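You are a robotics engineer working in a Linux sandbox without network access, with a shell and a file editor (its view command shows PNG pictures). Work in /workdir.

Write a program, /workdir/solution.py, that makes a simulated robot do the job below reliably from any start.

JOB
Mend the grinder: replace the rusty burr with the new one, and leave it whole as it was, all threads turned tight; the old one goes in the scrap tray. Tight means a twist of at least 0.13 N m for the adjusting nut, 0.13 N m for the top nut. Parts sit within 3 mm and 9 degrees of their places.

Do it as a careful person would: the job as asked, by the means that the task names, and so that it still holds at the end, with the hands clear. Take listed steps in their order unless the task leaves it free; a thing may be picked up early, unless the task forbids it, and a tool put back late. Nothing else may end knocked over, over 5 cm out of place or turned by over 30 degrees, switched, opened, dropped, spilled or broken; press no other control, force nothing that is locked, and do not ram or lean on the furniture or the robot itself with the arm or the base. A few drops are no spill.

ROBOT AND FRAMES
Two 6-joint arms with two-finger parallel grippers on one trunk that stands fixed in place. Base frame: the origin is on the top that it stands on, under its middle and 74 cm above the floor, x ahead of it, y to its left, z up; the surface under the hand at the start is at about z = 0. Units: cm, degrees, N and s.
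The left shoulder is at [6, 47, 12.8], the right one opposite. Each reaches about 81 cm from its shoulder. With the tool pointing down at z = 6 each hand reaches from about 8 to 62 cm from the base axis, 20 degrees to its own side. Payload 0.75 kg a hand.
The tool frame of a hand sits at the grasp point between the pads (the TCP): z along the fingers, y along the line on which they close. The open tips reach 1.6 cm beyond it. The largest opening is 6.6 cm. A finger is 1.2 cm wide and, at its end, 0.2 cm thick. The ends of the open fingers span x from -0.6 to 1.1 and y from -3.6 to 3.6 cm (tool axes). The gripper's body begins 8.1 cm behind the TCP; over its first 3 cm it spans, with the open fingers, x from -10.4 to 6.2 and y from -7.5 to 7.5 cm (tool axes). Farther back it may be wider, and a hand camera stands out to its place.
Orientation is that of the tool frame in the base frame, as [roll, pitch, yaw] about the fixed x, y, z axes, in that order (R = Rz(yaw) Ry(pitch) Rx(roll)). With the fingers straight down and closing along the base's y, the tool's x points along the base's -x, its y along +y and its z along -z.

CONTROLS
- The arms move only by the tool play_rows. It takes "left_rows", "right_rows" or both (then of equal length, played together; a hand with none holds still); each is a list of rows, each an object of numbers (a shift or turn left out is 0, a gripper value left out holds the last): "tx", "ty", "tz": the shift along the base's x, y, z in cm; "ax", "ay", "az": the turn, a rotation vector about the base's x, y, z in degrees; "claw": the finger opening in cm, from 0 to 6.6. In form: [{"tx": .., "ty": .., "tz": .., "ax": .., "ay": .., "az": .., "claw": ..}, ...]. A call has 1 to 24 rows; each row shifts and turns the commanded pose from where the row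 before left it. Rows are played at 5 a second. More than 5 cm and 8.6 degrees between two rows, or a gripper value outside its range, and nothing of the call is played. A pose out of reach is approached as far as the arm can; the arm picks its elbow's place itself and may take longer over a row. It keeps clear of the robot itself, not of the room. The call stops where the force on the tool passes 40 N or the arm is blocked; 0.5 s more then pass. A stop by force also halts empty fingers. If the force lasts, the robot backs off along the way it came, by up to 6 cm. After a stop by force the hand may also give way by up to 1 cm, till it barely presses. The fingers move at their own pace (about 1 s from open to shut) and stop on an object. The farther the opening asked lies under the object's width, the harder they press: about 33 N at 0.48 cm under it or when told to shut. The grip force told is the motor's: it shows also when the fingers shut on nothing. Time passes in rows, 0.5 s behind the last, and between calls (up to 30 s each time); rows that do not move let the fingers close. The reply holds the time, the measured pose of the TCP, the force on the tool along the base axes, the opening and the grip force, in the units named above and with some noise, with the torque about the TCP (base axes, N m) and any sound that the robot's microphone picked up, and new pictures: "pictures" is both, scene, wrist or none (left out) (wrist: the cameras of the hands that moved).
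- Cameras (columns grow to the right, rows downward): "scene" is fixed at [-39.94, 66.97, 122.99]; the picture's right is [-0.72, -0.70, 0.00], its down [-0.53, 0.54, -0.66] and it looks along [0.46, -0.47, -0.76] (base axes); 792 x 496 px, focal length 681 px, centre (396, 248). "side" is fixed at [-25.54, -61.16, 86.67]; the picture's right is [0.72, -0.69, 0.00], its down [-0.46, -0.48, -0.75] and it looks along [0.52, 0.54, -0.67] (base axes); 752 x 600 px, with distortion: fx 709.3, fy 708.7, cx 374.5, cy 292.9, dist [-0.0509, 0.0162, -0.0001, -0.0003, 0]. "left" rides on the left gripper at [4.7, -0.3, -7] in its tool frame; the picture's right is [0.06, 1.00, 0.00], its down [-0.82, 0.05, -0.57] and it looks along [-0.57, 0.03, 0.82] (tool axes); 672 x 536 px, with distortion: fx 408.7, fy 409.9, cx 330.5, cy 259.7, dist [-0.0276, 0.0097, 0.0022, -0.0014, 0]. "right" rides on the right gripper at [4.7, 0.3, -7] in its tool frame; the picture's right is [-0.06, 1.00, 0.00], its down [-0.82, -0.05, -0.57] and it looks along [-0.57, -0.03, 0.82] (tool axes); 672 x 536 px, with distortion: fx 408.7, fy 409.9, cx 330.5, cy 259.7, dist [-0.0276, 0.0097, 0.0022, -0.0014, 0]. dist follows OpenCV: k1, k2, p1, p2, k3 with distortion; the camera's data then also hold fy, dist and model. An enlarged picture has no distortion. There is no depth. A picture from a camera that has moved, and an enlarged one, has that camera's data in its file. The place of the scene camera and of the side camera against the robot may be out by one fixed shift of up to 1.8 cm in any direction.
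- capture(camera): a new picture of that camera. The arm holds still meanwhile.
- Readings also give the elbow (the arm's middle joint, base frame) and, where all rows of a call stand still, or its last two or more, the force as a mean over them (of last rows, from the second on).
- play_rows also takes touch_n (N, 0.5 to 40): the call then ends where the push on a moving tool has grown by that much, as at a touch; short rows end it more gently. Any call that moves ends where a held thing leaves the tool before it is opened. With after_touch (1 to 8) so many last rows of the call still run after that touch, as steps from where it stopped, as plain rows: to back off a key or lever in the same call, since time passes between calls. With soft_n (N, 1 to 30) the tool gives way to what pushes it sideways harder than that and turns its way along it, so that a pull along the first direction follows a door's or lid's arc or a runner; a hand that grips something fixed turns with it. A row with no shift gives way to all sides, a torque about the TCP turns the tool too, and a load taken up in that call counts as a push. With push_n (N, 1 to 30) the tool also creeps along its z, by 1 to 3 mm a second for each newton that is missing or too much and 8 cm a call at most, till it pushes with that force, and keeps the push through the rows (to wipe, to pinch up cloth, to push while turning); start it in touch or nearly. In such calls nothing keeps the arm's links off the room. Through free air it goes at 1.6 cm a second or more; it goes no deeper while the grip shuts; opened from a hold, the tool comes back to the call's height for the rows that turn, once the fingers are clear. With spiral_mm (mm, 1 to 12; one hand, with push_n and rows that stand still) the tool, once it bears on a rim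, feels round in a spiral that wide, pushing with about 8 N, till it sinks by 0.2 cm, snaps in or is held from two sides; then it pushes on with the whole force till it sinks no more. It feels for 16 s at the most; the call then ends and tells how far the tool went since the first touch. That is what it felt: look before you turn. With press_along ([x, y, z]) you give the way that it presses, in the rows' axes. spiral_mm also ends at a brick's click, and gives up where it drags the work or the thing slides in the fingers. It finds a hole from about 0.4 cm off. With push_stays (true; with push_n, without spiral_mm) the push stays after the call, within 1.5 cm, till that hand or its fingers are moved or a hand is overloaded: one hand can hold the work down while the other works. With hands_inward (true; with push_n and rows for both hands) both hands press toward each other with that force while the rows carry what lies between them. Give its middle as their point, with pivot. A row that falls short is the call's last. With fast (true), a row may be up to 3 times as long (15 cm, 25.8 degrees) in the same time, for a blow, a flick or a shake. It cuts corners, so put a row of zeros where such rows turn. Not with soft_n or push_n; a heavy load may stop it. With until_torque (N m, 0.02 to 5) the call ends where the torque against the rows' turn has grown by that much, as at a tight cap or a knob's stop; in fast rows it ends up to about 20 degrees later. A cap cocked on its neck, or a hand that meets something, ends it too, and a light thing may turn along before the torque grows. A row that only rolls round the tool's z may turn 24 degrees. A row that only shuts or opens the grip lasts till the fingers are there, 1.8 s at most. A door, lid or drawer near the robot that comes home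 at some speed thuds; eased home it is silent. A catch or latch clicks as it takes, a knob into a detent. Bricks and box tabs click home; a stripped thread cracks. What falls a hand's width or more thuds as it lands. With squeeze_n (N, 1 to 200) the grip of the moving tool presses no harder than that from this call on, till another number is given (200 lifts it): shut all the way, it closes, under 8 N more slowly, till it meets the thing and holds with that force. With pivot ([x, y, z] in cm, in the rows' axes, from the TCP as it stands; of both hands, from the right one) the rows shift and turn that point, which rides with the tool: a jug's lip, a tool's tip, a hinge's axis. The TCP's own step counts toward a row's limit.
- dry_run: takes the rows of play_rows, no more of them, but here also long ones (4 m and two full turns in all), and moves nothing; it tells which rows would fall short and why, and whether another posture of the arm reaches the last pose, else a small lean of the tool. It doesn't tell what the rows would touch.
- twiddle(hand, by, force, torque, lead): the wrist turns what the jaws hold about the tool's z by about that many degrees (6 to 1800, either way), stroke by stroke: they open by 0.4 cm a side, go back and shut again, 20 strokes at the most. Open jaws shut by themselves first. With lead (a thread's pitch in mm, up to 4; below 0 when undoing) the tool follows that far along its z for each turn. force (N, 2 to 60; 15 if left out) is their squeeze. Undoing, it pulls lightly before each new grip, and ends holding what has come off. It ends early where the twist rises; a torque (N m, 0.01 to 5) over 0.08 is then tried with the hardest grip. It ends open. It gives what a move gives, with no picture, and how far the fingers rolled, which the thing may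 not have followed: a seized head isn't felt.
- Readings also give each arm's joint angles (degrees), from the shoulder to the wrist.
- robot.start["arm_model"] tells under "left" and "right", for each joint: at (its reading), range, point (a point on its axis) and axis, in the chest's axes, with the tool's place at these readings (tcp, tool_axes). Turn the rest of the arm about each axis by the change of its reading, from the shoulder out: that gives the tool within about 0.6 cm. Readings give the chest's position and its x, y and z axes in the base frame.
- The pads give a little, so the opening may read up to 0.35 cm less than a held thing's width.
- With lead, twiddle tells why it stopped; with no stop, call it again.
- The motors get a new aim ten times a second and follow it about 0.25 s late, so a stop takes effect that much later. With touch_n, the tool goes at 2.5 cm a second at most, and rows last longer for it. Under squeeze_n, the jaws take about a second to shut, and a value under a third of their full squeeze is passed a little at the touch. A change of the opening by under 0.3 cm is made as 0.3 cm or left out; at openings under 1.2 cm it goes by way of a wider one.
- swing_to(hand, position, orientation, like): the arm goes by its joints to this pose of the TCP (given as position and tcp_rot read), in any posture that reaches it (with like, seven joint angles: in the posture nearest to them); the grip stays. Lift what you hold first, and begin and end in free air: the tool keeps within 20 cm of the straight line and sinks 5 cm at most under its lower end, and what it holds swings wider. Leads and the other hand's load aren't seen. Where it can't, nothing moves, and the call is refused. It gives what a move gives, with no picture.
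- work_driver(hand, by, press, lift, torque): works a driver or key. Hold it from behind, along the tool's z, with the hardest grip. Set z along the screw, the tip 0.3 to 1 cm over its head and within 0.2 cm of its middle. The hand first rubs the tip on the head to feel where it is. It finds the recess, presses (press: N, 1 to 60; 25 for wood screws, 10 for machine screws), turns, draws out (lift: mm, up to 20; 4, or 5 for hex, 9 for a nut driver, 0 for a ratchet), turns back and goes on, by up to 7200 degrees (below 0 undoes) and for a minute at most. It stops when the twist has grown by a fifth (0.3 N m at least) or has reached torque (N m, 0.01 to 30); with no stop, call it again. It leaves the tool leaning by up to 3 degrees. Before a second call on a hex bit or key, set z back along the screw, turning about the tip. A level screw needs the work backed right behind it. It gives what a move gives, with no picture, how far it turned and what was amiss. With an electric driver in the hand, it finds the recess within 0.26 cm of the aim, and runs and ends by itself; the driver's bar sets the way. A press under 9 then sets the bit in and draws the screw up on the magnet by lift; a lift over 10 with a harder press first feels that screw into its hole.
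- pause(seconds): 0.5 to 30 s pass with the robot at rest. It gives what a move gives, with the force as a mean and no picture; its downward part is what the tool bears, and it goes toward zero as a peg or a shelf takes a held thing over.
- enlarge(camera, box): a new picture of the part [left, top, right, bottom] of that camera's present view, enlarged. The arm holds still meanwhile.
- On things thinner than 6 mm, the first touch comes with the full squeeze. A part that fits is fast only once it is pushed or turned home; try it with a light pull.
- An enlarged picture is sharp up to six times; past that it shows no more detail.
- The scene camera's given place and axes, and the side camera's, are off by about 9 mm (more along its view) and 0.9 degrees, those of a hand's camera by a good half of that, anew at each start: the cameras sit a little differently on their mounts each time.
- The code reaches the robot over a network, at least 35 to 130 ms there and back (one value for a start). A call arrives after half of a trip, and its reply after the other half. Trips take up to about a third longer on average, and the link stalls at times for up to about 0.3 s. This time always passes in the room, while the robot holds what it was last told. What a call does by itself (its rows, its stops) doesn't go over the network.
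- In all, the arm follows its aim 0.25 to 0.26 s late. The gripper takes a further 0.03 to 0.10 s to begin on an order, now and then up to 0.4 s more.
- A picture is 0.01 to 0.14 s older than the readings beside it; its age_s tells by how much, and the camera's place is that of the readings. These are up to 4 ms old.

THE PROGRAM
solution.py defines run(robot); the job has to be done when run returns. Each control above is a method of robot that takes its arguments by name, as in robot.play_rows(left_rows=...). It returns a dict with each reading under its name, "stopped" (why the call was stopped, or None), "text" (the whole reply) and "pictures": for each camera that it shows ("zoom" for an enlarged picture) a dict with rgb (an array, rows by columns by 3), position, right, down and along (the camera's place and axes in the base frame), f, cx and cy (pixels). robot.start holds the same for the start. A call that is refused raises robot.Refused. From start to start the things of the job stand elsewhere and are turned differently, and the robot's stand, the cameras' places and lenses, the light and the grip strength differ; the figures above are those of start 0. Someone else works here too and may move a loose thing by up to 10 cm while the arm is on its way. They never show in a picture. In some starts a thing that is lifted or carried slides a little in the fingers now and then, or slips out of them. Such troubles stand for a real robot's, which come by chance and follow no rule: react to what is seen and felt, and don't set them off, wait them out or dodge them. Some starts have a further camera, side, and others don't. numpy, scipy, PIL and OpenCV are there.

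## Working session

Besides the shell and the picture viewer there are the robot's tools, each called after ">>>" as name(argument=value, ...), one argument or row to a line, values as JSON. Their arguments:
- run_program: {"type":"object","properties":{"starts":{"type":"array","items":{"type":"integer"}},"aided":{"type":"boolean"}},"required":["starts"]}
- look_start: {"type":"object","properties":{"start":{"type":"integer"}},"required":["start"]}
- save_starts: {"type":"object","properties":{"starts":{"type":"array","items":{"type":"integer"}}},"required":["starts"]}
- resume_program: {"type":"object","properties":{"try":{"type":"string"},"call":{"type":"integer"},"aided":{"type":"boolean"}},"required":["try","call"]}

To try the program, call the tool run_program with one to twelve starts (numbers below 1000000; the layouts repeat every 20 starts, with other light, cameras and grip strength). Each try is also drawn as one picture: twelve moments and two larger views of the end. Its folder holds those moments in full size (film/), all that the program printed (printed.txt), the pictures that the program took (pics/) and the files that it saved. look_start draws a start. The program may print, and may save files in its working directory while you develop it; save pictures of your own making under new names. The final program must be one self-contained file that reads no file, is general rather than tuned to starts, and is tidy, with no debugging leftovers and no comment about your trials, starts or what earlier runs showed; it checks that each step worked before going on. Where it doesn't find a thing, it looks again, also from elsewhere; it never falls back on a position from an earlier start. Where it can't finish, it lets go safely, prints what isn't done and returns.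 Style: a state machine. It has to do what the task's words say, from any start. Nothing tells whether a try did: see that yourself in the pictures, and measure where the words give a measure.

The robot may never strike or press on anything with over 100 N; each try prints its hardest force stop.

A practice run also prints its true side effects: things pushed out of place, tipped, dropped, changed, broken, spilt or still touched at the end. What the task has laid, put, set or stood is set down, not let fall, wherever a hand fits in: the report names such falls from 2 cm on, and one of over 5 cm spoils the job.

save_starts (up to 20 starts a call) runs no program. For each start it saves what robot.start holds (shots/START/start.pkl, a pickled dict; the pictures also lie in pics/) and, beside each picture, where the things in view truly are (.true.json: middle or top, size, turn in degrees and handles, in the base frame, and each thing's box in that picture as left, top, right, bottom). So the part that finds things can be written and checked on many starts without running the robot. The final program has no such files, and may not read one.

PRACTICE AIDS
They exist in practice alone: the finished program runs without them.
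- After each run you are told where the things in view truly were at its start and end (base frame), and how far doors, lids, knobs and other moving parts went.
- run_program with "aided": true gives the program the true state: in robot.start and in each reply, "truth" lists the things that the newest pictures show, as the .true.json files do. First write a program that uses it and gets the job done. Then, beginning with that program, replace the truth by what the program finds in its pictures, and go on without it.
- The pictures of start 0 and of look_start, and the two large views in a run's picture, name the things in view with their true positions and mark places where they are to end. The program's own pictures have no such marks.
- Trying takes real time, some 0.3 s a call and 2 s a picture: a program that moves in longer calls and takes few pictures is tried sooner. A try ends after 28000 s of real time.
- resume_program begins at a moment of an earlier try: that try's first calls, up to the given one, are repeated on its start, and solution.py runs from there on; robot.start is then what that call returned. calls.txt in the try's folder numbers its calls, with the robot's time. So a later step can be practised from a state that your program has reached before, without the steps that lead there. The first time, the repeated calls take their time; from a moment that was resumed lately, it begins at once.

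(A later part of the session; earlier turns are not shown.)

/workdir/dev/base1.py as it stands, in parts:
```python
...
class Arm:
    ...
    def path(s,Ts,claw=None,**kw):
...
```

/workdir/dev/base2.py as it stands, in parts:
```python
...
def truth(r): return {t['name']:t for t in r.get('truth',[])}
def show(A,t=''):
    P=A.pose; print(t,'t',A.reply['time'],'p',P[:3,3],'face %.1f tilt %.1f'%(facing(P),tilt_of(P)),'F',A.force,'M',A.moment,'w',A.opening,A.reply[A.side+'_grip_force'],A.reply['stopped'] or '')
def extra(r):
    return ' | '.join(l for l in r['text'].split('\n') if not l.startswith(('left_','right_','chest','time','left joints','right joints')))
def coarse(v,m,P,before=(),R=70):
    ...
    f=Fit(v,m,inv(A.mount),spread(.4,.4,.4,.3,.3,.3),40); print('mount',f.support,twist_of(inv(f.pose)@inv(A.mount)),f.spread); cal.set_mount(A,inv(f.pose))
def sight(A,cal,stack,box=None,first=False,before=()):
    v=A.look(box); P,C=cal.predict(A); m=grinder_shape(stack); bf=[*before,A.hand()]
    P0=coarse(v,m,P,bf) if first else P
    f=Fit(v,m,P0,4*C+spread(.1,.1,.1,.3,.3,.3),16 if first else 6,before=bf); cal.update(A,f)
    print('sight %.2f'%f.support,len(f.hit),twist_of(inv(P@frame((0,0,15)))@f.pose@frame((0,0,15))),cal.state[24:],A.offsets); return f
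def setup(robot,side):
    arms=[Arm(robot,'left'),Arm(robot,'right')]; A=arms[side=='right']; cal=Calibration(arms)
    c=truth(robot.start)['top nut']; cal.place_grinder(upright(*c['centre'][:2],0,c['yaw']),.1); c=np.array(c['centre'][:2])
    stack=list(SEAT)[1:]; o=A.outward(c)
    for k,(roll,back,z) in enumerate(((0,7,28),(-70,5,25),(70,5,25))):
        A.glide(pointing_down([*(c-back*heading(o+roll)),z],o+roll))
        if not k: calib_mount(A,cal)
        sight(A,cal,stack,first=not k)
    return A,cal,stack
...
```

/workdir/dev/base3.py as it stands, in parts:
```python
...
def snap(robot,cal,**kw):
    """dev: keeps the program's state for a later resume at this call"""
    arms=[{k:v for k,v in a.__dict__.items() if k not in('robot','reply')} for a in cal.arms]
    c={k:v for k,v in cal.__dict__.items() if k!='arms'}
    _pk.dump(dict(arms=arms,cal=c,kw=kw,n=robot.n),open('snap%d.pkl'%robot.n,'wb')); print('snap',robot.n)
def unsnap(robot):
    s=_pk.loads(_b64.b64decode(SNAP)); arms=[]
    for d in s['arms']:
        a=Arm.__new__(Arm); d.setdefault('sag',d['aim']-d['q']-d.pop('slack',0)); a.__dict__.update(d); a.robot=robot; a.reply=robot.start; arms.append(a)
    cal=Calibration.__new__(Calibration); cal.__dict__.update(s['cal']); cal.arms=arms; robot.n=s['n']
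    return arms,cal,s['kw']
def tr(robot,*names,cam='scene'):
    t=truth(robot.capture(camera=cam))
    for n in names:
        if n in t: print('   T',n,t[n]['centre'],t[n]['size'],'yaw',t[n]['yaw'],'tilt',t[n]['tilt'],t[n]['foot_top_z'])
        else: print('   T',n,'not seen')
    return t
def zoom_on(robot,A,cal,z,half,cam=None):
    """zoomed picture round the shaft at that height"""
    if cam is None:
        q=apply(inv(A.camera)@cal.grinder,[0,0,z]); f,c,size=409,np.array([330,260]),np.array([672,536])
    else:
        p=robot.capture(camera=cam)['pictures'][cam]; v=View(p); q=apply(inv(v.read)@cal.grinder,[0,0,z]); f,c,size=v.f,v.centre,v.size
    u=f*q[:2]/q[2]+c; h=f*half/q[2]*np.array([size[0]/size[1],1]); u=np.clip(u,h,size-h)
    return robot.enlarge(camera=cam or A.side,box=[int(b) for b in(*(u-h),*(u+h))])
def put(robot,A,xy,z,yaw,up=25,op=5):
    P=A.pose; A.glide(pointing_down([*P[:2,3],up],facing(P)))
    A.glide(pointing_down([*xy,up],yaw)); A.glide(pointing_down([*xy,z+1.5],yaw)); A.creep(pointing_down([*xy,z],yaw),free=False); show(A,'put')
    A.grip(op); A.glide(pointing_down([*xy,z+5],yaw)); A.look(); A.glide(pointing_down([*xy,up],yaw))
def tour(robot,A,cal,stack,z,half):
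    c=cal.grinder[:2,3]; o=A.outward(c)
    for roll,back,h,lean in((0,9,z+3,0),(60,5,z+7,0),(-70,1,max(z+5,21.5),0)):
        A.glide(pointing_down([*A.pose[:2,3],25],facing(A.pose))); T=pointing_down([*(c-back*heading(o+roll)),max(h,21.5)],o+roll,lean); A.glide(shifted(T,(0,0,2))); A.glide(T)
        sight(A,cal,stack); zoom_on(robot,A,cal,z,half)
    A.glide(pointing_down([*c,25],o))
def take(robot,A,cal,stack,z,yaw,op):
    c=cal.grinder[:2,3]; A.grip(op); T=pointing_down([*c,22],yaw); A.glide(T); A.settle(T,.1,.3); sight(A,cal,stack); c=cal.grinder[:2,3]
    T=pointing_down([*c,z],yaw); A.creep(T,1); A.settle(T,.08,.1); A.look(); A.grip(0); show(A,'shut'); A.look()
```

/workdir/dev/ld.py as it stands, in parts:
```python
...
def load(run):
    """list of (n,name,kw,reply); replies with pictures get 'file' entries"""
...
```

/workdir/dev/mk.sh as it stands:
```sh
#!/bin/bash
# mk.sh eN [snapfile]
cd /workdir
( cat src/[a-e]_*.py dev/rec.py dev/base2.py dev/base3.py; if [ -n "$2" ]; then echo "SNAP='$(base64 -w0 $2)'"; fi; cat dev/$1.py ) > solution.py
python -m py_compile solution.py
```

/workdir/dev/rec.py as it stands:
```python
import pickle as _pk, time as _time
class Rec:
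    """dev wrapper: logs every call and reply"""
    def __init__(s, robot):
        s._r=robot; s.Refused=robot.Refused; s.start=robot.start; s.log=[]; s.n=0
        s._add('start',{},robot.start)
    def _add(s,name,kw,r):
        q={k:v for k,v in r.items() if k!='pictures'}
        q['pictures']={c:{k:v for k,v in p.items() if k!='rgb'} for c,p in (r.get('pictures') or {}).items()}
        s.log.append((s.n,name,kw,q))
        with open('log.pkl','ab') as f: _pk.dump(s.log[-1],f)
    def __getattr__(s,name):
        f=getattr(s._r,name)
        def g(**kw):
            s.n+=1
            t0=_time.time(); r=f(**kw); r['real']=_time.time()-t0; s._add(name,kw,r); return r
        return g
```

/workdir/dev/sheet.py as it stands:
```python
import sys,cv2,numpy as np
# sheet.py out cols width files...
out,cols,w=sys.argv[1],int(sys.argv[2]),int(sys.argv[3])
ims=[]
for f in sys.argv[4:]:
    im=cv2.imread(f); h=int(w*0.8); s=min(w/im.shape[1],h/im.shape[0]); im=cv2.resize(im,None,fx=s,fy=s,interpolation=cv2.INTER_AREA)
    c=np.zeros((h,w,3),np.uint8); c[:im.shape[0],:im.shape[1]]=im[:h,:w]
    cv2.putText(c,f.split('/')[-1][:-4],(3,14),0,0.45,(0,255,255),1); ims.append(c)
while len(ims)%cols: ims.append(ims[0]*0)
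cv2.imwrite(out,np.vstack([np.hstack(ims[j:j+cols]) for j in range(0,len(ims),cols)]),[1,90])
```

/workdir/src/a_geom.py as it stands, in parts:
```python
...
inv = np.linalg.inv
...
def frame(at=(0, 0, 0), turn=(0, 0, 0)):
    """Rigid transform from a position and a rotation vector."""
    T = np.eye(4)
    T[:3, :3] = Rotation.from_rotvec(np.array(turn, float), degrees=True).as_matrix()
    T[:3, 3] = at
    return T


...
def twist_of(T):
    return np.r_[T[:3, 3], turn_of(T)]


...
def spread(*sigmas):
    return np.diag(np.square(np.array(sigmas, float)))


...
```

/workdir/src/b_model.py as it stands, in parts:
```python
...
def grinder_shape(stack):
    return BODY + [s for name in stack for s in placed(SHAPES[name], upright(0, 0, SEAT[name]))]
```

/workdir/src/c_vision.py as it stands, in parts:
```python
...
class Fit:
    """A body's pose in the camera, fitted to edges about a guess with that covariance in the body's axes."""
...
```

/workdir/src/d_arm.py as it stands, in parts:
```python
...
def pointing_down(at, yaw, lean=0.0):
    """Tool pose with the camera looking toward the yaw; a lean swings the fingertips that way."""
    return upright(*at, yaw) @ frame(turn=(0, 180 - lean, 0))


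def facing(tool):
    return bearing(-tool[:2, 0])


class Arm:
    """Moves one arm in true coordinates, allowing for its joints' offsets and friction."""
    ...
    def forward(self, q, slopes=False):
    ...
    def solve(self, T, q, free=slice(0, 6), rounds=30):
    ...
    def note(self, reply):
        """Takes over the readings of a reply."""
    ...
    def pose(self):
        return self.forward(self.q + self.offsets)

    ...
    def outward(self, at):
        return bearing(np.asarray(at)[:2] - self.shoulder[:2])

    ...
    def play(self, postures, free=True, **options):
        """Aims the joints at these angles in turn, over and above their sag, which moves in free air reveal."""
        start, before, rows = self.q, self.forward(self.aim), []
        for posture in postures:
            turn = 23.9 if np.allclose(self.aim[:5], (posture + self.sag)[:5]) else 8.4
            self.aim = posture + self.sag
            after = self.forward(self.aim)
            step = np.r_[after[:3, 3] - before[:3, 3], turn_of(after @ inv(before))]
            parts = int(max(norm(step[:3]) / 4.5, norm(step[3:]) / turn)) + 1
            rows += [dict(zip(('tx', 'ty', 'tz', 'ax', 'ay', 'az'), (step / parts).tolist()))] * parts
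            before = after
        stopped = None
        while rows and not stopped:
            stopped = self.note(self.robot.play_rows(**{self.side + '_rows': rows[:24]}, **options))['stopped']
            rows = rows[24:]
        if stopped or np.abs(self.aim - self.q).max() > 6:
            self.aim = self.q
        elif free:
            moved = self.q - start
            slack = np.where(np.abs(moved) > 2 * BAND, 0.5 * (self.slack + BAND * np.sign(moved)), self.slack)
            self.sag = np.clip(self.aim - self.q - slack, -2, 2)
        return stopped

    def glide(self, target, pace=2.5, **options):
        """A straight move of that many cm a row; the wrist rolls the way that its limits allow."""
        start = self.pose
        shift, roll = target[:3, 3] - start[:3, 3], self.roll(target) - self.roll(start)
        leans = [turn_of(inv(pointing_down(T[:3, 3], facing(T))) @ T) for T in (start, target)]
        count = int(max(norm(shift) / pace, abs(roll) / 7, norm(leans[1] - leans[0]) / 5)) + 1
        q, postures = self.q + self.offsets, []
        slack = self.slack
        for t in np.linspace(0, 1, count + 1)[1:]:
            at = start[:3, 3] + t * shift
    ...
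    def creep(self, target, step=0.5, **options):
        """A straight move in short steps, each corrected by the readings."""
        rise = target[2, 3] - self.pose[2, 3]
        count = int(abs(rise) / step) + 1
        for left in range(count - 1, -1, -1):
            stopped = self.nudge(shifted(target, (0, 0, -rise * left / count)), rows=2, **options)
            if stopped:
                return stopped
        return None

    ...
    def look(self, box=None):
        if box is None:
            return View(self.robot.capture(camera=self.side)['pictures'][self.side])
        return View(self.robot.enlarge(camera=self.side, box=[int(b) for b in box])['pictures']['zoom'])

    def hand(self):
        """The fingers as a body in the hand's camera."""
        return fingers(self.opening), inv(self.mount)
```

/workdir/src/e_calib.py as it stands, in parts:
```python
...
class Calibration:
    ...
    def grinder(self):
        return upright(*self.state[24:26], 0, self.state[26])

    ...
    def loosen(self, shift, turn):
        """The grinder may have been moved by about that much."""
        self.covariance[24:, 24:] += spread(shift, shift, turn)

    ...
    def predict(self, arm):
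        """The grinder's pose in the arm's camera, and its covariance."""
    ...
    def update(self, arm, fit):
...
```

View /workdir/v/a.jpg

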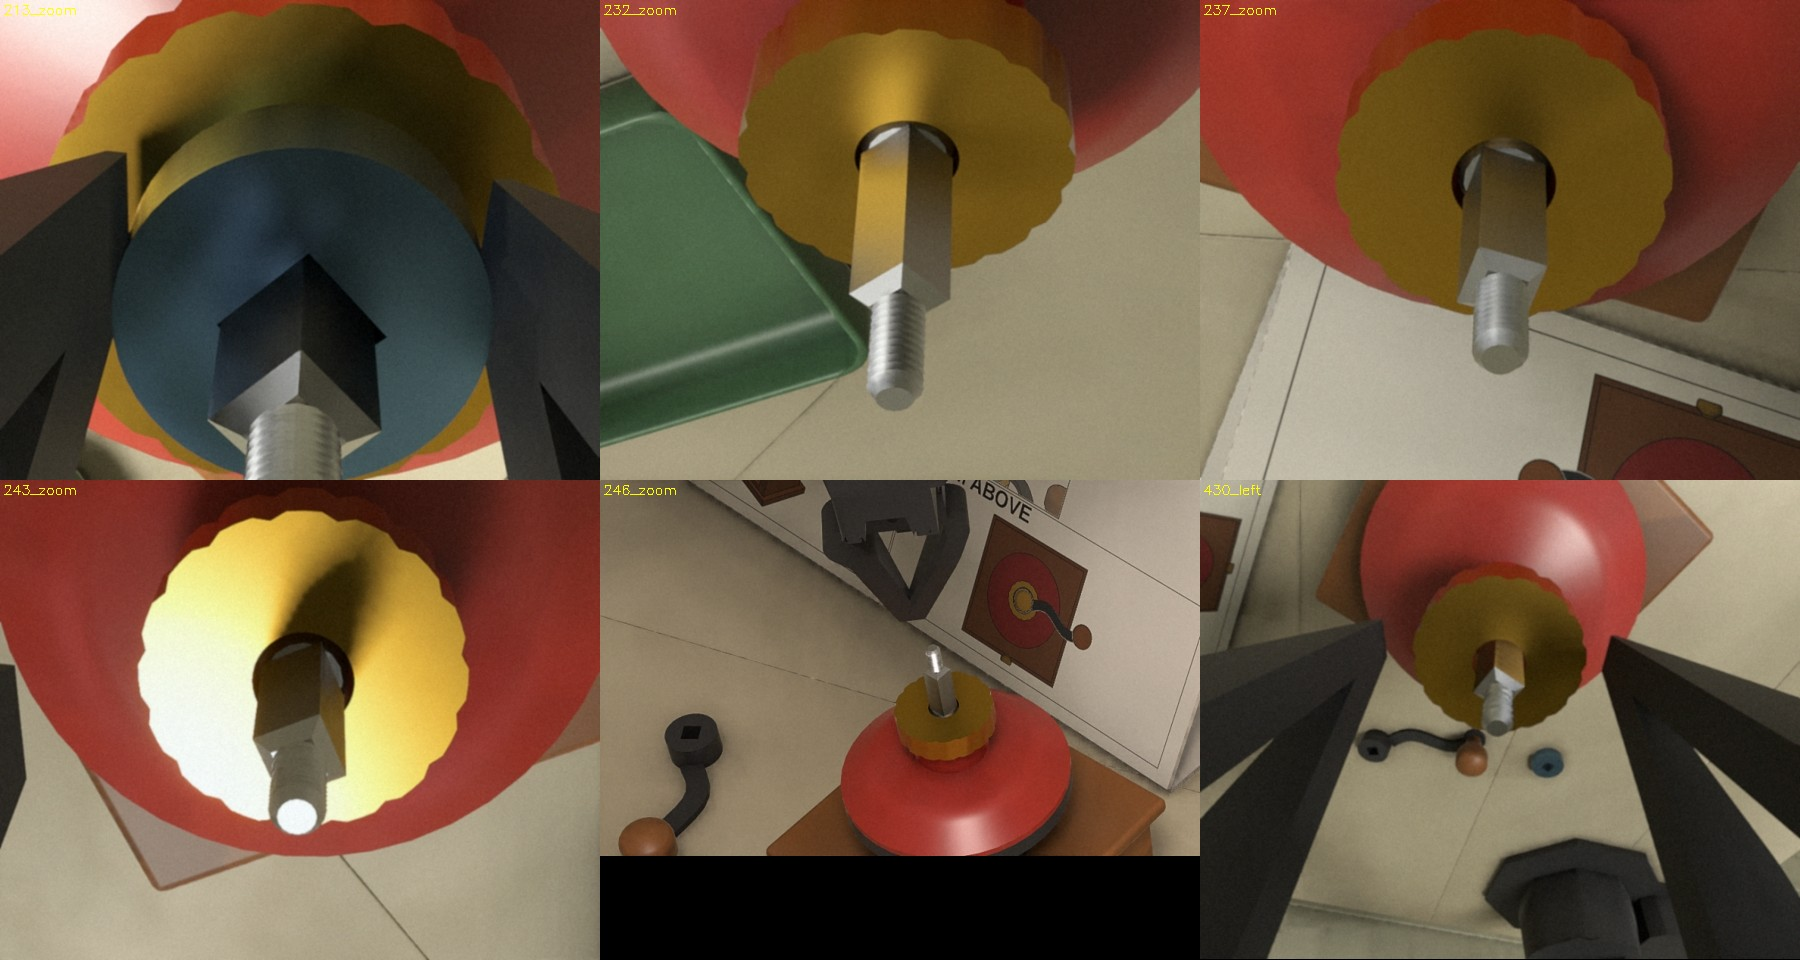

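```bash
cd /workdir
cat > dev/dr.py <<'EOF'
import sys; sys.path.insert(0,'/workdir/dev')
from gm import *
exec(open('/workdir/src/d_arm.py').read())
def chain(*parts):
    L=[]
    for run,upto in parts:
        M=load('/workdir/runs/'+run); L+=[m for m in (M if not L else M[1:]) if m[0]<=upto]
    return L
def reckon(L,side='left'):
    class R: start=L[0][3]
    for c,p in R.start['pictures'].items(): p['rgb']=cv2.imread(p['file'])
    A=Arm(R,side); qc=A.aim.copy(); C=A.forward(qc); out=[]
    for n,name,kw,r in L[1:]:
        if name!='play_rows' or side+'_rows' not in kw: continue
        q0,a0=A.q,qc
        for row in kw[side+'_rows']:
            C[:3,3]+=[row.get(k,0) for k in('tx','ty','tz')]; C[:3,:3]=frame(turn=[row.get(k,0) for k in('ax','ay','az')])[:3,:3]@C[:3,:3]; qc=A.solve(C,qc)
        A.note(r)
        if r['stopped']: qc=A.q.copy(); C=A.forward(qc)
        out.append((n,len(kw[side+'_rows']),q0,a0,A.q,qc,A.read[:3,3],r))
    return out
if __name__=='__main__':
    np.set_printoptions(precision=2,suppress=True,linewidth=200,sign=' ',floatmode='fixed')
    for n,k,q0,a0,q,a,p,r in reckon(chain(('011_start3',99),('012_start3',117),('015_start3',999))):
        if int(sys.argv[1])<=n<=int(sys.argv[2]): print(n,k,'push',(a-q0)[:5],'moved',(q-q0)[:5],'e',(a-q)[:5],p,'STOP' if r['stopped'] else '')
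EOF
python dev/dr.py 168 190;  python dev/dr.py 228 268
```

```text
169 1 push [ 0.24 -0.32 -0.15  0.02 -0.51] moved [ 0.05 -0.01  0.01 -0.01  0.00] e [ 0.19 -0.31 -0.17  0.03 -0.51] [ 27.24  10.47  25.07] 
170 2 push [ 0.35 -1.90  6.55 -0.57 -6.78] moved [ 0.10 -0.41  6.09 -0.29 -5.89] e [ 0.25 -1.48  0.47 -0.28 -0.89] [ 27.32  10.38  22.20] 
172 2 push [-0.19 -1.20  2.09 -0.13 -2.40] moved [-0.08 -0.01  1.69 -0.01 -1.58] e [-0.11 -1.19  0.40 -0.12 -0.82] [ 27.36  10.43  21.32] 
173 2 push [ 0.30 -0.27  2.00 -0.05 -2.40] moved [ 0.25 -0.02  1.32 -0.00 -1.40] e [ 0.05 -0.25  0.68 -0.05 -1.00] [ 27.21  10.32  20.64] 
174 2 push [-0.35 -0.12  2.48 -0.01 -2.75] moved [-0.18 -0.02  1.93  0.01 -1.93] e [-0.17 -0.10  0.55 -0.02 -0.82] [ 27.30  10.42  19.64] 
175 2 push [-0.07  0.17  1.98  0.00 -2.35] moved [ 0.05  0.13  1.73 -0.02 -1.66] e [-0.12  0.04  0.25  0.02 -0.69] [ 27.24  10.47  18.64] 
176 2 push [-0.23  0.35  1.51  0.02 -2.19] moved [-0.13  0.37  1.22 -0.00 -1.59] e [-0.10 -0.02  0.29  0.02 -0.60] [ 27.37  10.43  17.74] 
177 2 push [ 0.30  0.19  1.60  0.02 -2.08] moved [ 0.04  0.14  1.38 -0.00 -1.53] e [ 0.26  0.05  0.21  0.02 -0.56] [ 27.33  10.44  16.92] 
179 1 push [ 0.26  0.05  0.21  0.02 -0.56] moved [ 0.06  0.08  0.19  0.08 -0.06] e [ 0.20 -0.03  0.02 -0.06 -0.49] [ 27.24  10.45  16.76] 
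181 2 push [-0.08 -0.05 -0.68  0.19  1.04] moved [-0.08 -0.05 -0.68  0.19  1.04] e [ 0.00  0.00  0.00  0.00  0.00] [ 27.20  10.52  17.14] STOP
184 4 push [  0.43  -0.31 -15.12  -0.63  14.53] moved [  0.28  -0.33 -15.20  -0.54  14.32] e [ 0.15  0.03  0.08 -0.09  0.21] [ 27.30  10.32  25.34] 
185 8 push [  2.08 -37.28  39.95   0.51  -2.42] moved [  1.94 -36.84  39.02   0.36  -2.33] e [ 0.14 -0.44  0.92  0.15 -0.10] [ 17.19  26.54  25.52] 
186 9 push [ -0.33  16.01  33.89  -0.46 -47.91] moved [ -0.39  13.95  33.64  -0.29 -46.63] e [ 0.06  2.06  0.25 -0.17 -1.28] [ 17.05  26.95   3.45] 
187 2 push [ 0.53  3.84 -0.65 -0.07 -2.57] moved [ 0.24  2.03 -0.07  0.12 -1.42] e [ 0.29  1.82 -0.58 -0.19 -1.15] [ 17.02  26.71   2.68] 
188 2 push [ 0.10  2.63 -0.19 -0.08 -2.35] moved [ 0.10  0.70  0.08  0.01 -1.38] e [ 0.00  1.92 -0.27 -0.10 -0.97] [ 17.11  26.42   2.38] 
189 2 push [-0.29  2.76  0.70 -0.04 -2.18] moved [-0.06  0.57  0.47 -0.06 -0.83] e [-0.23  2.19  0.23  0.03 -1.35] [ 17.07  26.57   1.98] 
190 2 push [-0.10  3.05  0.24  0.02 -2.56] moved [-0.03  0.60  0.12  0.03 -0.85] e [-0.07  2.45  0.12 -0.01 -1.72] [ 17.11  26.49   1.70] 
229 2 push [ 0.23 -2.70  4.18 -0.49 -4.60] moved [ 0.03 -0.10  1.20 -0.16 -1.26] e [ 0.20 -2.60  2.99 -0.33 -3.35] [ 27.28  10.56  21.64] 
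230 2 push [ 0.51 -2.30  4.69 -0.41 -5.07] moved [ 0.06 -0.00  1.74 -0.00 -1.86] e [ 0.45 -2.30  2.94 -0.41 -3.21] [ 27.26  10.50  20.73] 
231 2 push [ 0.35 -1.30  4.57 -0.45 -4.91] moved [ 0.15 -0.04  1.91 -0.17 -1.72] e [ 0.19 -1.26  2.66 -0.29 -3.19] [ 27.16  10.56  19.76] 
232 2 push [-0.02 -0.99  4.21 -0.39 -4.87] moved [-0.20  0.18  1.51  0.10 -1.72] e [ 0.19 -1.17  2.70 -0.49 -3.15] [ 27.28  10.58  18.84] 
233 2 push [ 0.54 -0.89  4.19 -0.49 -4.82] moved [ 0.08  0.05  1.69 -0.00 -1.75] e [ 0.46 -0.94  2.50 -0.49 -3.07] [ 27.20  10.60  17.92] 
234 2 push [ 0.36 -0.49  3.92 -0.49 -4.73] moved [-0.02  0.35  1.56  0.03 -1.71] e [ 0.38 -0.84  2.36 -0.52 -3.02] [ 27.19  10.62  16.85] 
235 2 push [ 0.32 -0.46  3.72 -0.51 -4.67] moved [ 0.05  0.29  1.39 -0.07 -1.57] e [ 0.27 -0.76  2.34 -0.43 -3.10] [ 27.16  10.64  15.92] 
236 2 push [ 0.26 -1.36  2.00 -0.49 -2.00] moved [-0.01  0.07  0.03  0.04  0.54] e [ 0.27 -1.43  1.97 -0.54 -2.54] [ 27.06  10.81  15.85] 
238 1 push [ 0.49 -0.71  1.61 -0.52 -3.61] moved [ 0.03  0.29 -0.09 -0.04 -0.29] e [ 0.47 -0.99  1.71 -0.48 -3.32] [ 27.13  10.67  15.69] 
239 1 push [ 0.37 -2.19  1.85 -0.49 -3.32] moved [ 0.10  0.25 -0.31 -0.04 -0.36] e [ 0.27 -2.45  2.16 -0.44 -2.97] [ 27.21  10.40  15.67] 
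240 1 push [ 0.01 -2.93  2.62 -0.47 -2.97] moved [-0.02 -0.56  0.10 -0.07 -0.05] e [ 0.04 -2.38  2.52 -0.40 -2.92] [ 27.22  10.47  16.03] 
241 1 push [ 0.14 -1.18  2.52 -0.44 -2.92] moved [ 0.00 -0.05  0.17 -0.00 -0.12] e [ 0.13 -1.13  2.35 -0.44 -2.80] [ 27.20  10.50  15.98] 
242 1 push [ 0.18 -1.01  2.15 -0.47 -2.80] moved [-0.00  0.15 -0.09 -0.06  0.07] e [ 0.18 -1.16  2.24 -0.41 -2.87] [ 27.23  10.49  15.92] 
243 1 push [-0.19 -1.44  2.44  0.34 -2.87] moved [-0.15  0.01  0.06  0.45 -0.01] e [-0.04 -1.45  2.38 -0.11 -2.86] [ 27.18  10.49  15.88] 
244 1 push [-0.07 -1.59  2.38 -0.26 -2.86] moved [-0.06  0.01 -0.01 -0.00  0.00] e [-0.01 -1.59  2.39 -0.26 -2.87] [ 27.22  10.51  15.88] 
245 1 push [ 0.07 -1.66  2.39 -0.33 -2.87] moved [ 0.00  0.00  0.00  0.00  0.00] e [ 0.07 -1.66  2.39 -0.33 -2.87] [ 27.22  10.51  15.88] 
246 1 push [ 0.12 -1.69  2.39 -0.37 -2.87] moved [-0.01 -0.02  0.02  0.00 -0.01] e [ 0.12 -1.68  2.37 -0.37 -2.86] [ 27.22  10.52  15.88] 
247 1 push [ 0.39 -1.70  2.37 -0.39 -2.86] moved [ 0.01 -0.01  0.01 -0.00 -0.00] e [ 0.38 -1.69  2.36 -0.39 -2.86] [ 27.21  10.52  15.88] 
248 1 push [ 0.28 -1.71  2.36 -0.40 -2.86] moved [ 0.00  0.00  0.00  0.00  0.00] e [ 0.28 -1.71  2.36 -0.40 -2.86] [ 27.21  10.52  15.88] 
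249 1 push [ 0.23 -1.72  2.36 -0.41 -2.86] moved [ 0.00  0.00  0.00  0.00  0.00] e [ 0.23 -1.72  2.36 -0.41 -2.86] [ 27.21  10.52  15.88] 
250 1 push [ 0.23 -1.72  2.36 -0.41 -2.86] moved [ 0.07  0.01 -0.03  0.22  0.04] e [ 0.17 -1.73  2.38 -0.63 -2.90] [ 27.10  10.46  15.88] 
251 15 push [ 0.18 -1.73  2.00 -0.41 -2.00] moved [ 0.44 -0.46  0.31 -0.70  0.29] e [-0.26 -1.27  1.69  0.29 -2.29] [ 26.91  10.65  16.06] 
252 1 push [-0.26 -1.27  1.69  0.29 -2.29] moved [ 0.01 -0.07  0.07  0.05  0.14] e [-0.27 -1.20  1.62  0.24 -2.43] [ 26.85  10.71  16.07] 
254 15 push [-0.26 -1.73  1.99  0.29 -2.00] moved [-0.56 -0.75  0.36  0.63  0.65] e [ 0.30 -0.98  1.63 -0.33 -2.65] [ 26.80  11.18  16.41] 
256 1 push [ 0.59  0.11  0.65 -0.33 -3.56] moved [ 0.14  1.02 -0.98  0.03 -0.59] e [ 0.45 -0.91  1.63 -0.36 -2.97] [ 27.04  10.52  16.19] 
257 1 push [ 0.03 -0.84  1.78 -0.35 -2.97] moved [ 0.01 -0.01  0.10  0.06 -0.21] e [ 0.02 -0.83  1.68 -0.41 -2.76] [ 27.03  10.48  16.15] 
258 1 push [-0.09 -0.75  1.52 -0.37 -2.76] moved [-0.13  0.09 -0.11  0.01  0.13] e [ 0.04 -0.84  1.63 -0.38 -2.89] [ 27.11  10.52  16.14] 
259 1 push [ 0.13 -1.13  1.78 -0.36 -2.89] moved [-0.01  0.14  0.07 -0.01 -0.21] e [ 0.14 -1.28  1.71 -0.35 -2.69] [ 27.14  10.48  16.00] 
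260 1 push [ 0.18 -2.18  1.56 -0.34 -2.69] moved [ 0.01 -0.02 -0.06  0.19  0.02] e [ 0.17 -2.15  1.62 -0.53 -2.71] [ 27.09  10.43  16.05] 
261 1 push [-0.05 -2.28  1.77 -0.43 -2.71] moved [-0.17 -0.06  0.03 -0.03 -0.07] e [ 0.12 -2.22  1.74 -0.41 -2.64] [ 27.21  10.49  16.08] 
262 1 push [ 0.53 -0.88  1.31 -0.37 -2.13] moved [ 0.06  0.02 -0.11  0.04  0.18] e [ 0.47 -0.90  1.42 -0.41 -2.30] [ 27.15  10.47  16.12] 
263 1 push [ 0.37 -2.19  2.09 -0.37 -2.81] moved [ 0.04 -0.03  0.03  0.06 -0.12] e [ 0.33 -2.15  2.07 -0.43 -2.69] [ 27.12  10.42  16.13] 
264 1 push [ 0.03 -2.21  1.92 -0.38 -2.69] moved [-0.03  0.00 -0.00  0.00 -0.00] e [ 0.06 -2.21  1.92 -0.39 -2.69] [ 27.14  10.43  16.13] 
265 1 push [ 0.16 -2.26  2.12 -0.36 -2.69] moved [ 0.00  0.00  0.00  0.00  0.00] e [ 0.16 -2.26  2.12 -0.36 -2.69] [ 27.14  10.43  16.13] 
266 1 push [ 0.21 -2.31  2.17 -0.35 -2.69] moved [ 0.00 -0.00  0.00  0.00  0.00] e [ 0.21 -2.31  2.17 -0.35 -2.69] [ 27.14  10.43  16.13] 
267 1 push [ 0.23 -2.37  2.22 -0.34 -2.69] moved [-0.01 -0.11 -0.04  0.06  0.02] e [ 0.24 -2.26  2.26 -0.40 -2.71] [ 27.13  10.42  16.23] 
268 1 push [ 0.24 -2.26  2.26 -0.40 -2.71] moved [ 0.18  0.01 -0.02  0.22  0.03] e [ 0.07 -2.27  2.28 -0.63 -2.74] [ 26.95  10.32  16.23] 
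```

```bash
cd /workdir && python - <<'EOF'
s=open('src/d_arm.py').read()
s=s.replace('''        if stopped or np.abs(self.aim - self.q).max() > 6:
            self.aim = self.q
''','''        if stopped:
            self.aim = self.q
''')
s=s.replace('''            self.sag = np.clip(self.aim - self.q - slack, -2, 2)
        return stopped
''','''            self.sag = np.clip(self.aim - self.q - slack, -2, 2)
            self.aim = self.q + slack + self.sag
        return stopped

    def anchor(self):
        """Gives the arm its present pose as an outright command, so that its aim is known exactly."""
        tool = self.forward(self.q + self.sag)
        angles = Rotation.from_matrix(tool[:3, :3]).as_euler('xyz', degrees=True)
        self.aim = self.q + self.sag
        self.note(self.robot.swing_to(hand=self.side, position=tool[:3, 3].tolist(), orientation=angles.tolist(),
                                      like=self.reply[self.side + '_joint angles']))
''')
open('src/d_arm.py','w').write(s)
s=open('dev/base2.py').read()
a=s.index("def sight("); b=s.index("def setup(")
s=s[:a]+'''def sight(A,cal,stack,box=None,first=False,before=()):
    v=A.look(box); m=grinder_shape(stack); bf=[*before,A.hand()]
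    for k in range(3):
        P,C=cal.predict(A)
        P0=coarse(v,m,P,bf) if first else P
        f=Fit(v,m,P0,4*C+spread(.1,.1,.1,.3,.3,.3),16 if first else 6*(k+1),before=bf)
        if f.support>.65: cal.update(A,f); break
        cal.loosen(.4*(k+1),3*(k+1))
    print('sight %.2f'%f.support,k,len(f.hit),twist_of(inv(P@frame((0,0,15)))@f.pose@frame((0,0,15))),cal.state[24:],A.offsets); return f
'''+s[b:]
open('dev/base2.py','w').write(s)
EOF
cat > dev/e10.py <<'EOF'
def run(robot):
    robot=Rec(robot); arms,cal,kw=unsnap(robot); A=arms[0]; stack=['cover']
    cal.loosen(.3,2); o=A.outward(cal.grinder[:2,3]); z=A.pose[2,3]-15.1; c=np.array([26.7,11.1])
    A.creep(pointing_down([*c,21.5],facing(A.pose))); show(A,'lift'); tr(robot,'adjusting nut','grinder',cam='left')
    A.sag=np.array([0,-.6,.2,0,-.7,0]); print(A.aim-A.q); A.anchor(); show(A,'anchor'); print(extra(A.reply),A.aim-A.q)
    put(robot,A,(2,22),z,-90,op=5.6); tr(robot,'adjusting nut',cam='left'); print(A.sag)
    tour(robot,A,cal,stack,15.5,3.4); zoom_on(robot,A,cal,15,8,'scene'); snap(robot,cal)
    take(robot,A,cal,stack,14.5,o,4); z=A.pose[2,3]-10.3; c=cal.grinder[:2,3]; snap(robot,cal)
    for h in (16,18,20,22,24):
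        A.creep(pointing_down([*c,h],o),.7); show(A,'lift'); tr(robot,'hopper cover','grinder',cam='left')
    zoom_on(robot,A,cal,15,10,'scene'); snap(robot,cal)
    put(robot,A,(30,40),z,-10,up=26); tr(robot,'hopper cover',cam='left'); stack=[]
    tour(robot,A,cal,stack,12.5,5); zoom_on(robot,A,cal,12,8,'scene');  zoom_on(robot,A,cal,12,8,'side'); snap(robot,cal)
    print(truth(robot.capture(camera='left')))
EOF
dev/mk.sh e10 runs/015_start3/snap385.pkl
```

```text
(no output)
```

>>> resume_program(
  try="runs/015_start3",
  call=385,
  aided=true,
)

```text
start 3: the program ran to its end; ended at 547 s after 110 calls; force stops 0; side effects: none; picture: runs/016_start3/film.png
truly, at the start (base frame, cm): grinder middle [27.2, 11.2, 9.3], turned -105.0 degrees; burr middle [12.9, -10.0, 1.8], turned -121.0 degrees; hopper cover middle [27.5, 11.1, 12.2], turned -105.0 degrees; locking collar middle [27.5, 11.1, 15.5], turned -105.0 degrees; grinder crank middle [26.4, 7.0, 17.9], turned -105.0 degrees; adjusting nut middle [27.5, 11.1, 14.6], turned -105.0 degrees; top nut middle [27.5, 11.1, 18.4], turned -105.0 degrees; boxmill scrap top [30.6, -9.0, 0.4], turned -120.0 degrees; leaflet middle [53.7, 23.5, 13.3], turned -108.0 degrees; scrap tray middle [30.6, -9.0, 1.1], turned -120.0 degrees
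truly, at the end (base frame, cm): grinder middle [26.5, 11.1, 9.3], turned -109.0 degrees; burr middle [12.9, -10.0, 1.8], turned -121.0 degrees; hopper cover middle [30.5, 39.8, 1.9], turned -60.0 degrees; locking collar middle [17.4, 27.3, 0.5], turned -106.0 degrees; grinder crank middle [28.3, 28.5, 2.0], turned -159.0 degrees; adjusting nut middle [2.5, 22.5, 0.6], turned -48.0 degrees; top nut middle [10.3, 20.5, 1.0], turned 27.0 degrees; rusty burr middle [26.7, 11.0, 10.0], turned -108.0 degrees; boxmill scrap top [30.6, -9.0, 0.4], turned -120.0 degrees; scrap tray middle [30.6, -9.0, 1.1], turned -120.0 degrees; leaflet middle [53.7, 23.5, 13.3], turned -108.0 degrees
 yaw -109.0 tilt 0 [18.0, 21.8]
   T grinder [26.5, 11.1, 9.3] [13.6, 14.2, 18.6] yaw -109.0 tilt 0 [0.0, 18.6]
lift t 513.3 p [26.68 11.05 24.33] face -59.6 tilt 0.4 F [-2.8  4.4 -3.2] M [-0.08 -0.1   0.  ] w 3.03 29.6 
   T hopper cover [26.8, 11.0, 22.1] [10.0, 10.0, 3.7] yaw -109.0 tilt 1 [20.1, 24.0]
   T grinder [26.5, 11.1, 9.3] [13.6, 14.2, 18.6] yaw -109.0 tilt 0 [0.0, 18.6]
snap 462
put t 523.7 p [30.02 39.98  4.14] face -10.6 tilt 0.2 F [0.5 0.  0.4] M [0.03 0.12 0.04] w 3.03 30.5 
   T hopper cover [30.5, 39.8, 1.9] [10.0, 10.0, 3.7] yaw -60.0 tilt 0 [0.0, 3.7]
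sight 0.89 0 190 [-0.01  0.07  0.03  0.02 -0.39 -0.07] [  26.71   11.05 -107.97] [-1.55  0.37 -0.22  1.86  2.18  4.24]
sight 0.94 0 226 [-0.   -0.01 -0.04 -0.2  -0.03  0.04] [  26.71   11.06 -107.99] [-1.56  0.32 -0.21  1.82  2.15  4.19]
sight 0.97 0 206 [-0.05 -0.04 -0.05  0.05 -0.14 -0.02] [  26.7    11.08 -107.97] [-1.57  0.29 -0.23  1.83  2.14  4.24]
snap 494
{'grinder': {'name': 'grinder', 'centre': [26.5, 11.1, 9.3], 'size': [13.6, 14.2, 18.6], 'yaw': -109.0, 'tilt': 0, 'foot_top_z': [0.0, 18.6]}, 'burr': {'name': 'burr', 'centre': [12.9, -10.0, 1.8], 'size': [3.5, 3.5, 3.6], 'yaw': -121.0, 'tilt': 0, 'foot_top_z': [0.0, 3.6]}, 'hopper cover': {'name': 'hopper cover', 'centre': [30.5, 39.8, 1.9], 'size': [10.0, 10.0, 3.7], 'yaw': -60.0, 'tilt': 0, 'foot_top_z': [0.0, 3.7]}, 'locking collar': {'name': 'locking collar', 'centre': [17.4, 27.3, 0.5], 'size': [2.8, 2.8, 0.9], 'yaw': -106.0, 'tilt': 0, 'foot_top_z': [0.0, 0.9]}, 'grinder crank': {'name': 'grinder crank', 'centre': [28.3, 28.5, 2.0], 'size': [11.1, 2.6, 3.9], 'yaw': -159.0, 'tilt': 0, 'foot_top_z': [0.0, 3.9]}, 'adjusting nut': {'name': 'adjusting nut', 'centre': [2.5, 22.5, 0.6], 'size': [4.2, 4.2, 1.1], 'yaw': -48.0, 'tilt': 0, 'foot_top_z': [0.0, 1.1]}, 'top nut': {'name': 'top nut', 'centre': [10.3, 20.5, 1.0], 'size': [2.5, 2.5, 2.0], 'yaw': 27.0, 'tilt': 0, 'foot_top_z': [0.0, 2.0]}, 'rusty burr': {'name': 'rusty burr', 'centre': [26.7, 11.0, 10.0], 'size': [3.5, 3.5, 3.6], 'yaw': -108.0, 'tilt': 0, 'foot_top_z': [8.2, 11.8]}, 'boxmill scrap': {'name': 'boxmill scrap', 'top': [30.6, -9.0, 0.4], 'size': [10.4, 10.4], 'yaw': -120.0}, 'scrap tray': {'name': 'scrap tray', 'centre': [30.6, -9.0, 1.1], 'size': [11.0, 11.0, 2.2], 'yaw': -120.0, 'tilt': 0, 'foot_top_z': [0.0, 2.2]}, 'leaflet': {'name': 'leaflet',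 'centre': [53.7, 23.5, 13.3], 'size': [42.0, 19.3, 26.5], 'yaw': -108.0, 'tilt': 0, 'foot_top_z': [0.0, 26.5]}}
```

```bash
cd /workdir && head -32 runs/016_start3/printed.txt | grep -v "T grinder" | cut -c1-170; python dev/sheet.py v/a.jpg 3 600 $(ls runs/016_start3/pics/*zoom.png | sed -n '1,2p;4,10p')
```

```text
lift t 448.9 p [26.71 11.   21.66] face 103.9 tilt 0.1 F [ 2.3 -3.2 -2.2] M [ 0.04 -0.02 -0.04] w 4.01 28.1 
   T adjusting nut [26.8, 10.9, 20.4] [4.2, 4.2, 1.1] yaw 146.0 tilt 1 [19.9, 21.0]
[-0.06 -2.6   1.96  0.49 -1.91 -0.17]
anchor t 449.8 p [26.76 10.88 21.55] face 104.0 tilt 0.4 F [ 0.2 -1.4 -0.3] M [0.06 0.02 0.  ] w 4.01 28.2 
 [ 0.03 -0.66  0.06 -0.11 -0.22  0.02]
put t 464.1 p [ 2.02 22.02  2.06] face -91.1 tilt 0.3 F [ 0.7  3.1 14.1] M [ 0.22  0.01 -0.01] w 4.01 28.1 
   T adjusting nut [2.5, 22.5, 0.6] [4.2, 4.2, 1.1] yaw -48.0 tilt 0 [0.0, 1.1]
[-0.09 -0.31 -0.63  0.18  0.43  0.07]
sight 0.94 0 235 [ 0.09 -0.24 -0.14 -0.04 -0.19  0.07] [  26.76   10.95 -108.02] [-1.63  0.49 -0.25  1.85  2.02  4.28]
sight 0.95 0 248 [-0.07 -0.04 -0.06  0.07 -0.1   0.12] [  26.73   10.98 -107.97] [-1.61  0.45 -0.28  1.86  2.04  4.25]
sight 0.98 0 211 [-0.07 -0.02 -0.05  0.36 -0.26  0.14] [  26.71   11.03 -107.92] [-1.58  0.39 -0.24  1.9   2.1   4.3 ]
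snap 426
sight 0.97 0 197 [-0.04 -0.04 -0.05  0.21 -0.15  0.04] [  26.7    11.04 -107.91] [-1.57  0.36 -0.27  1.91  2.11  4.3 ]
shut t 498.0 p [26.68 11.07 14.41] face -59.7 tilt 0.4 F [ 0.4 -0.7  2.4] M [0.11 0.04 0.02] w 3.03 29.9 
snap 440
lift t 501.0 p [26.69 10.99 15.96] face -59.5 tilt 0.1 F [-0.1  0.  -3.8] M [-0.09 -0.06 -0.05] w 3.03 29.9 
   T hopper cover [26.8, 11.0, 13.7] [10.0, 10.0, 3.7] yaw -109.0 tilt 0 [11.8, 15.6]
lift t 504.1 p [26.64 11.07 18.01] face -59.7 tilt 0.1 F [ 0.7 -0.1 -4.2] M [-0.13 -0.04 -0.01] w 3.03 30.2 
   T hopper cover [26.7, 11.0, 15.8] [10.0, 10.0, 3.7] yaw -109.0 tilt 0 [13.9, 17.7]
lift t 507.1 p [26.71 11.02 20.01] face -59.4 tilt 0.1 F [-0.1  0.2 -3.1] M [-0.12 -0.06 -0.02] w 3.03 30.5 
   T hopper cover [26.8, 11.0, 17.8] [10.0, 10.0, 3.7] yaw -109.0 tilt 0 [15.9, 19.7]
lift t 510.2 p [26.77 11.07 22.2 ] face -59.5 tilt 0.1 F [-1.   1.1 -4.1] M [-0.1  -0.09  0.01] w 3.03 29.3 
   T hopper cover [26.9, 11.0, 19.9] [10.0, 10.0, 3.7] yaw -109.0 tilt 0 [18.0, 21.8]
lift t 513.3 p [26.68 11.05 24.33] face -59.6 tilt 0.4 F [-2.8  4.4 -3.2] M [-0.08 -0.1   0.  ] w 3.03 29.6 
   T hopper cover [26.8, 11.0, 22.1] [10.0, 10.0, 3.7] yaw -109.0 tilt 1 [20.1, 24.0]
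snap 462
```

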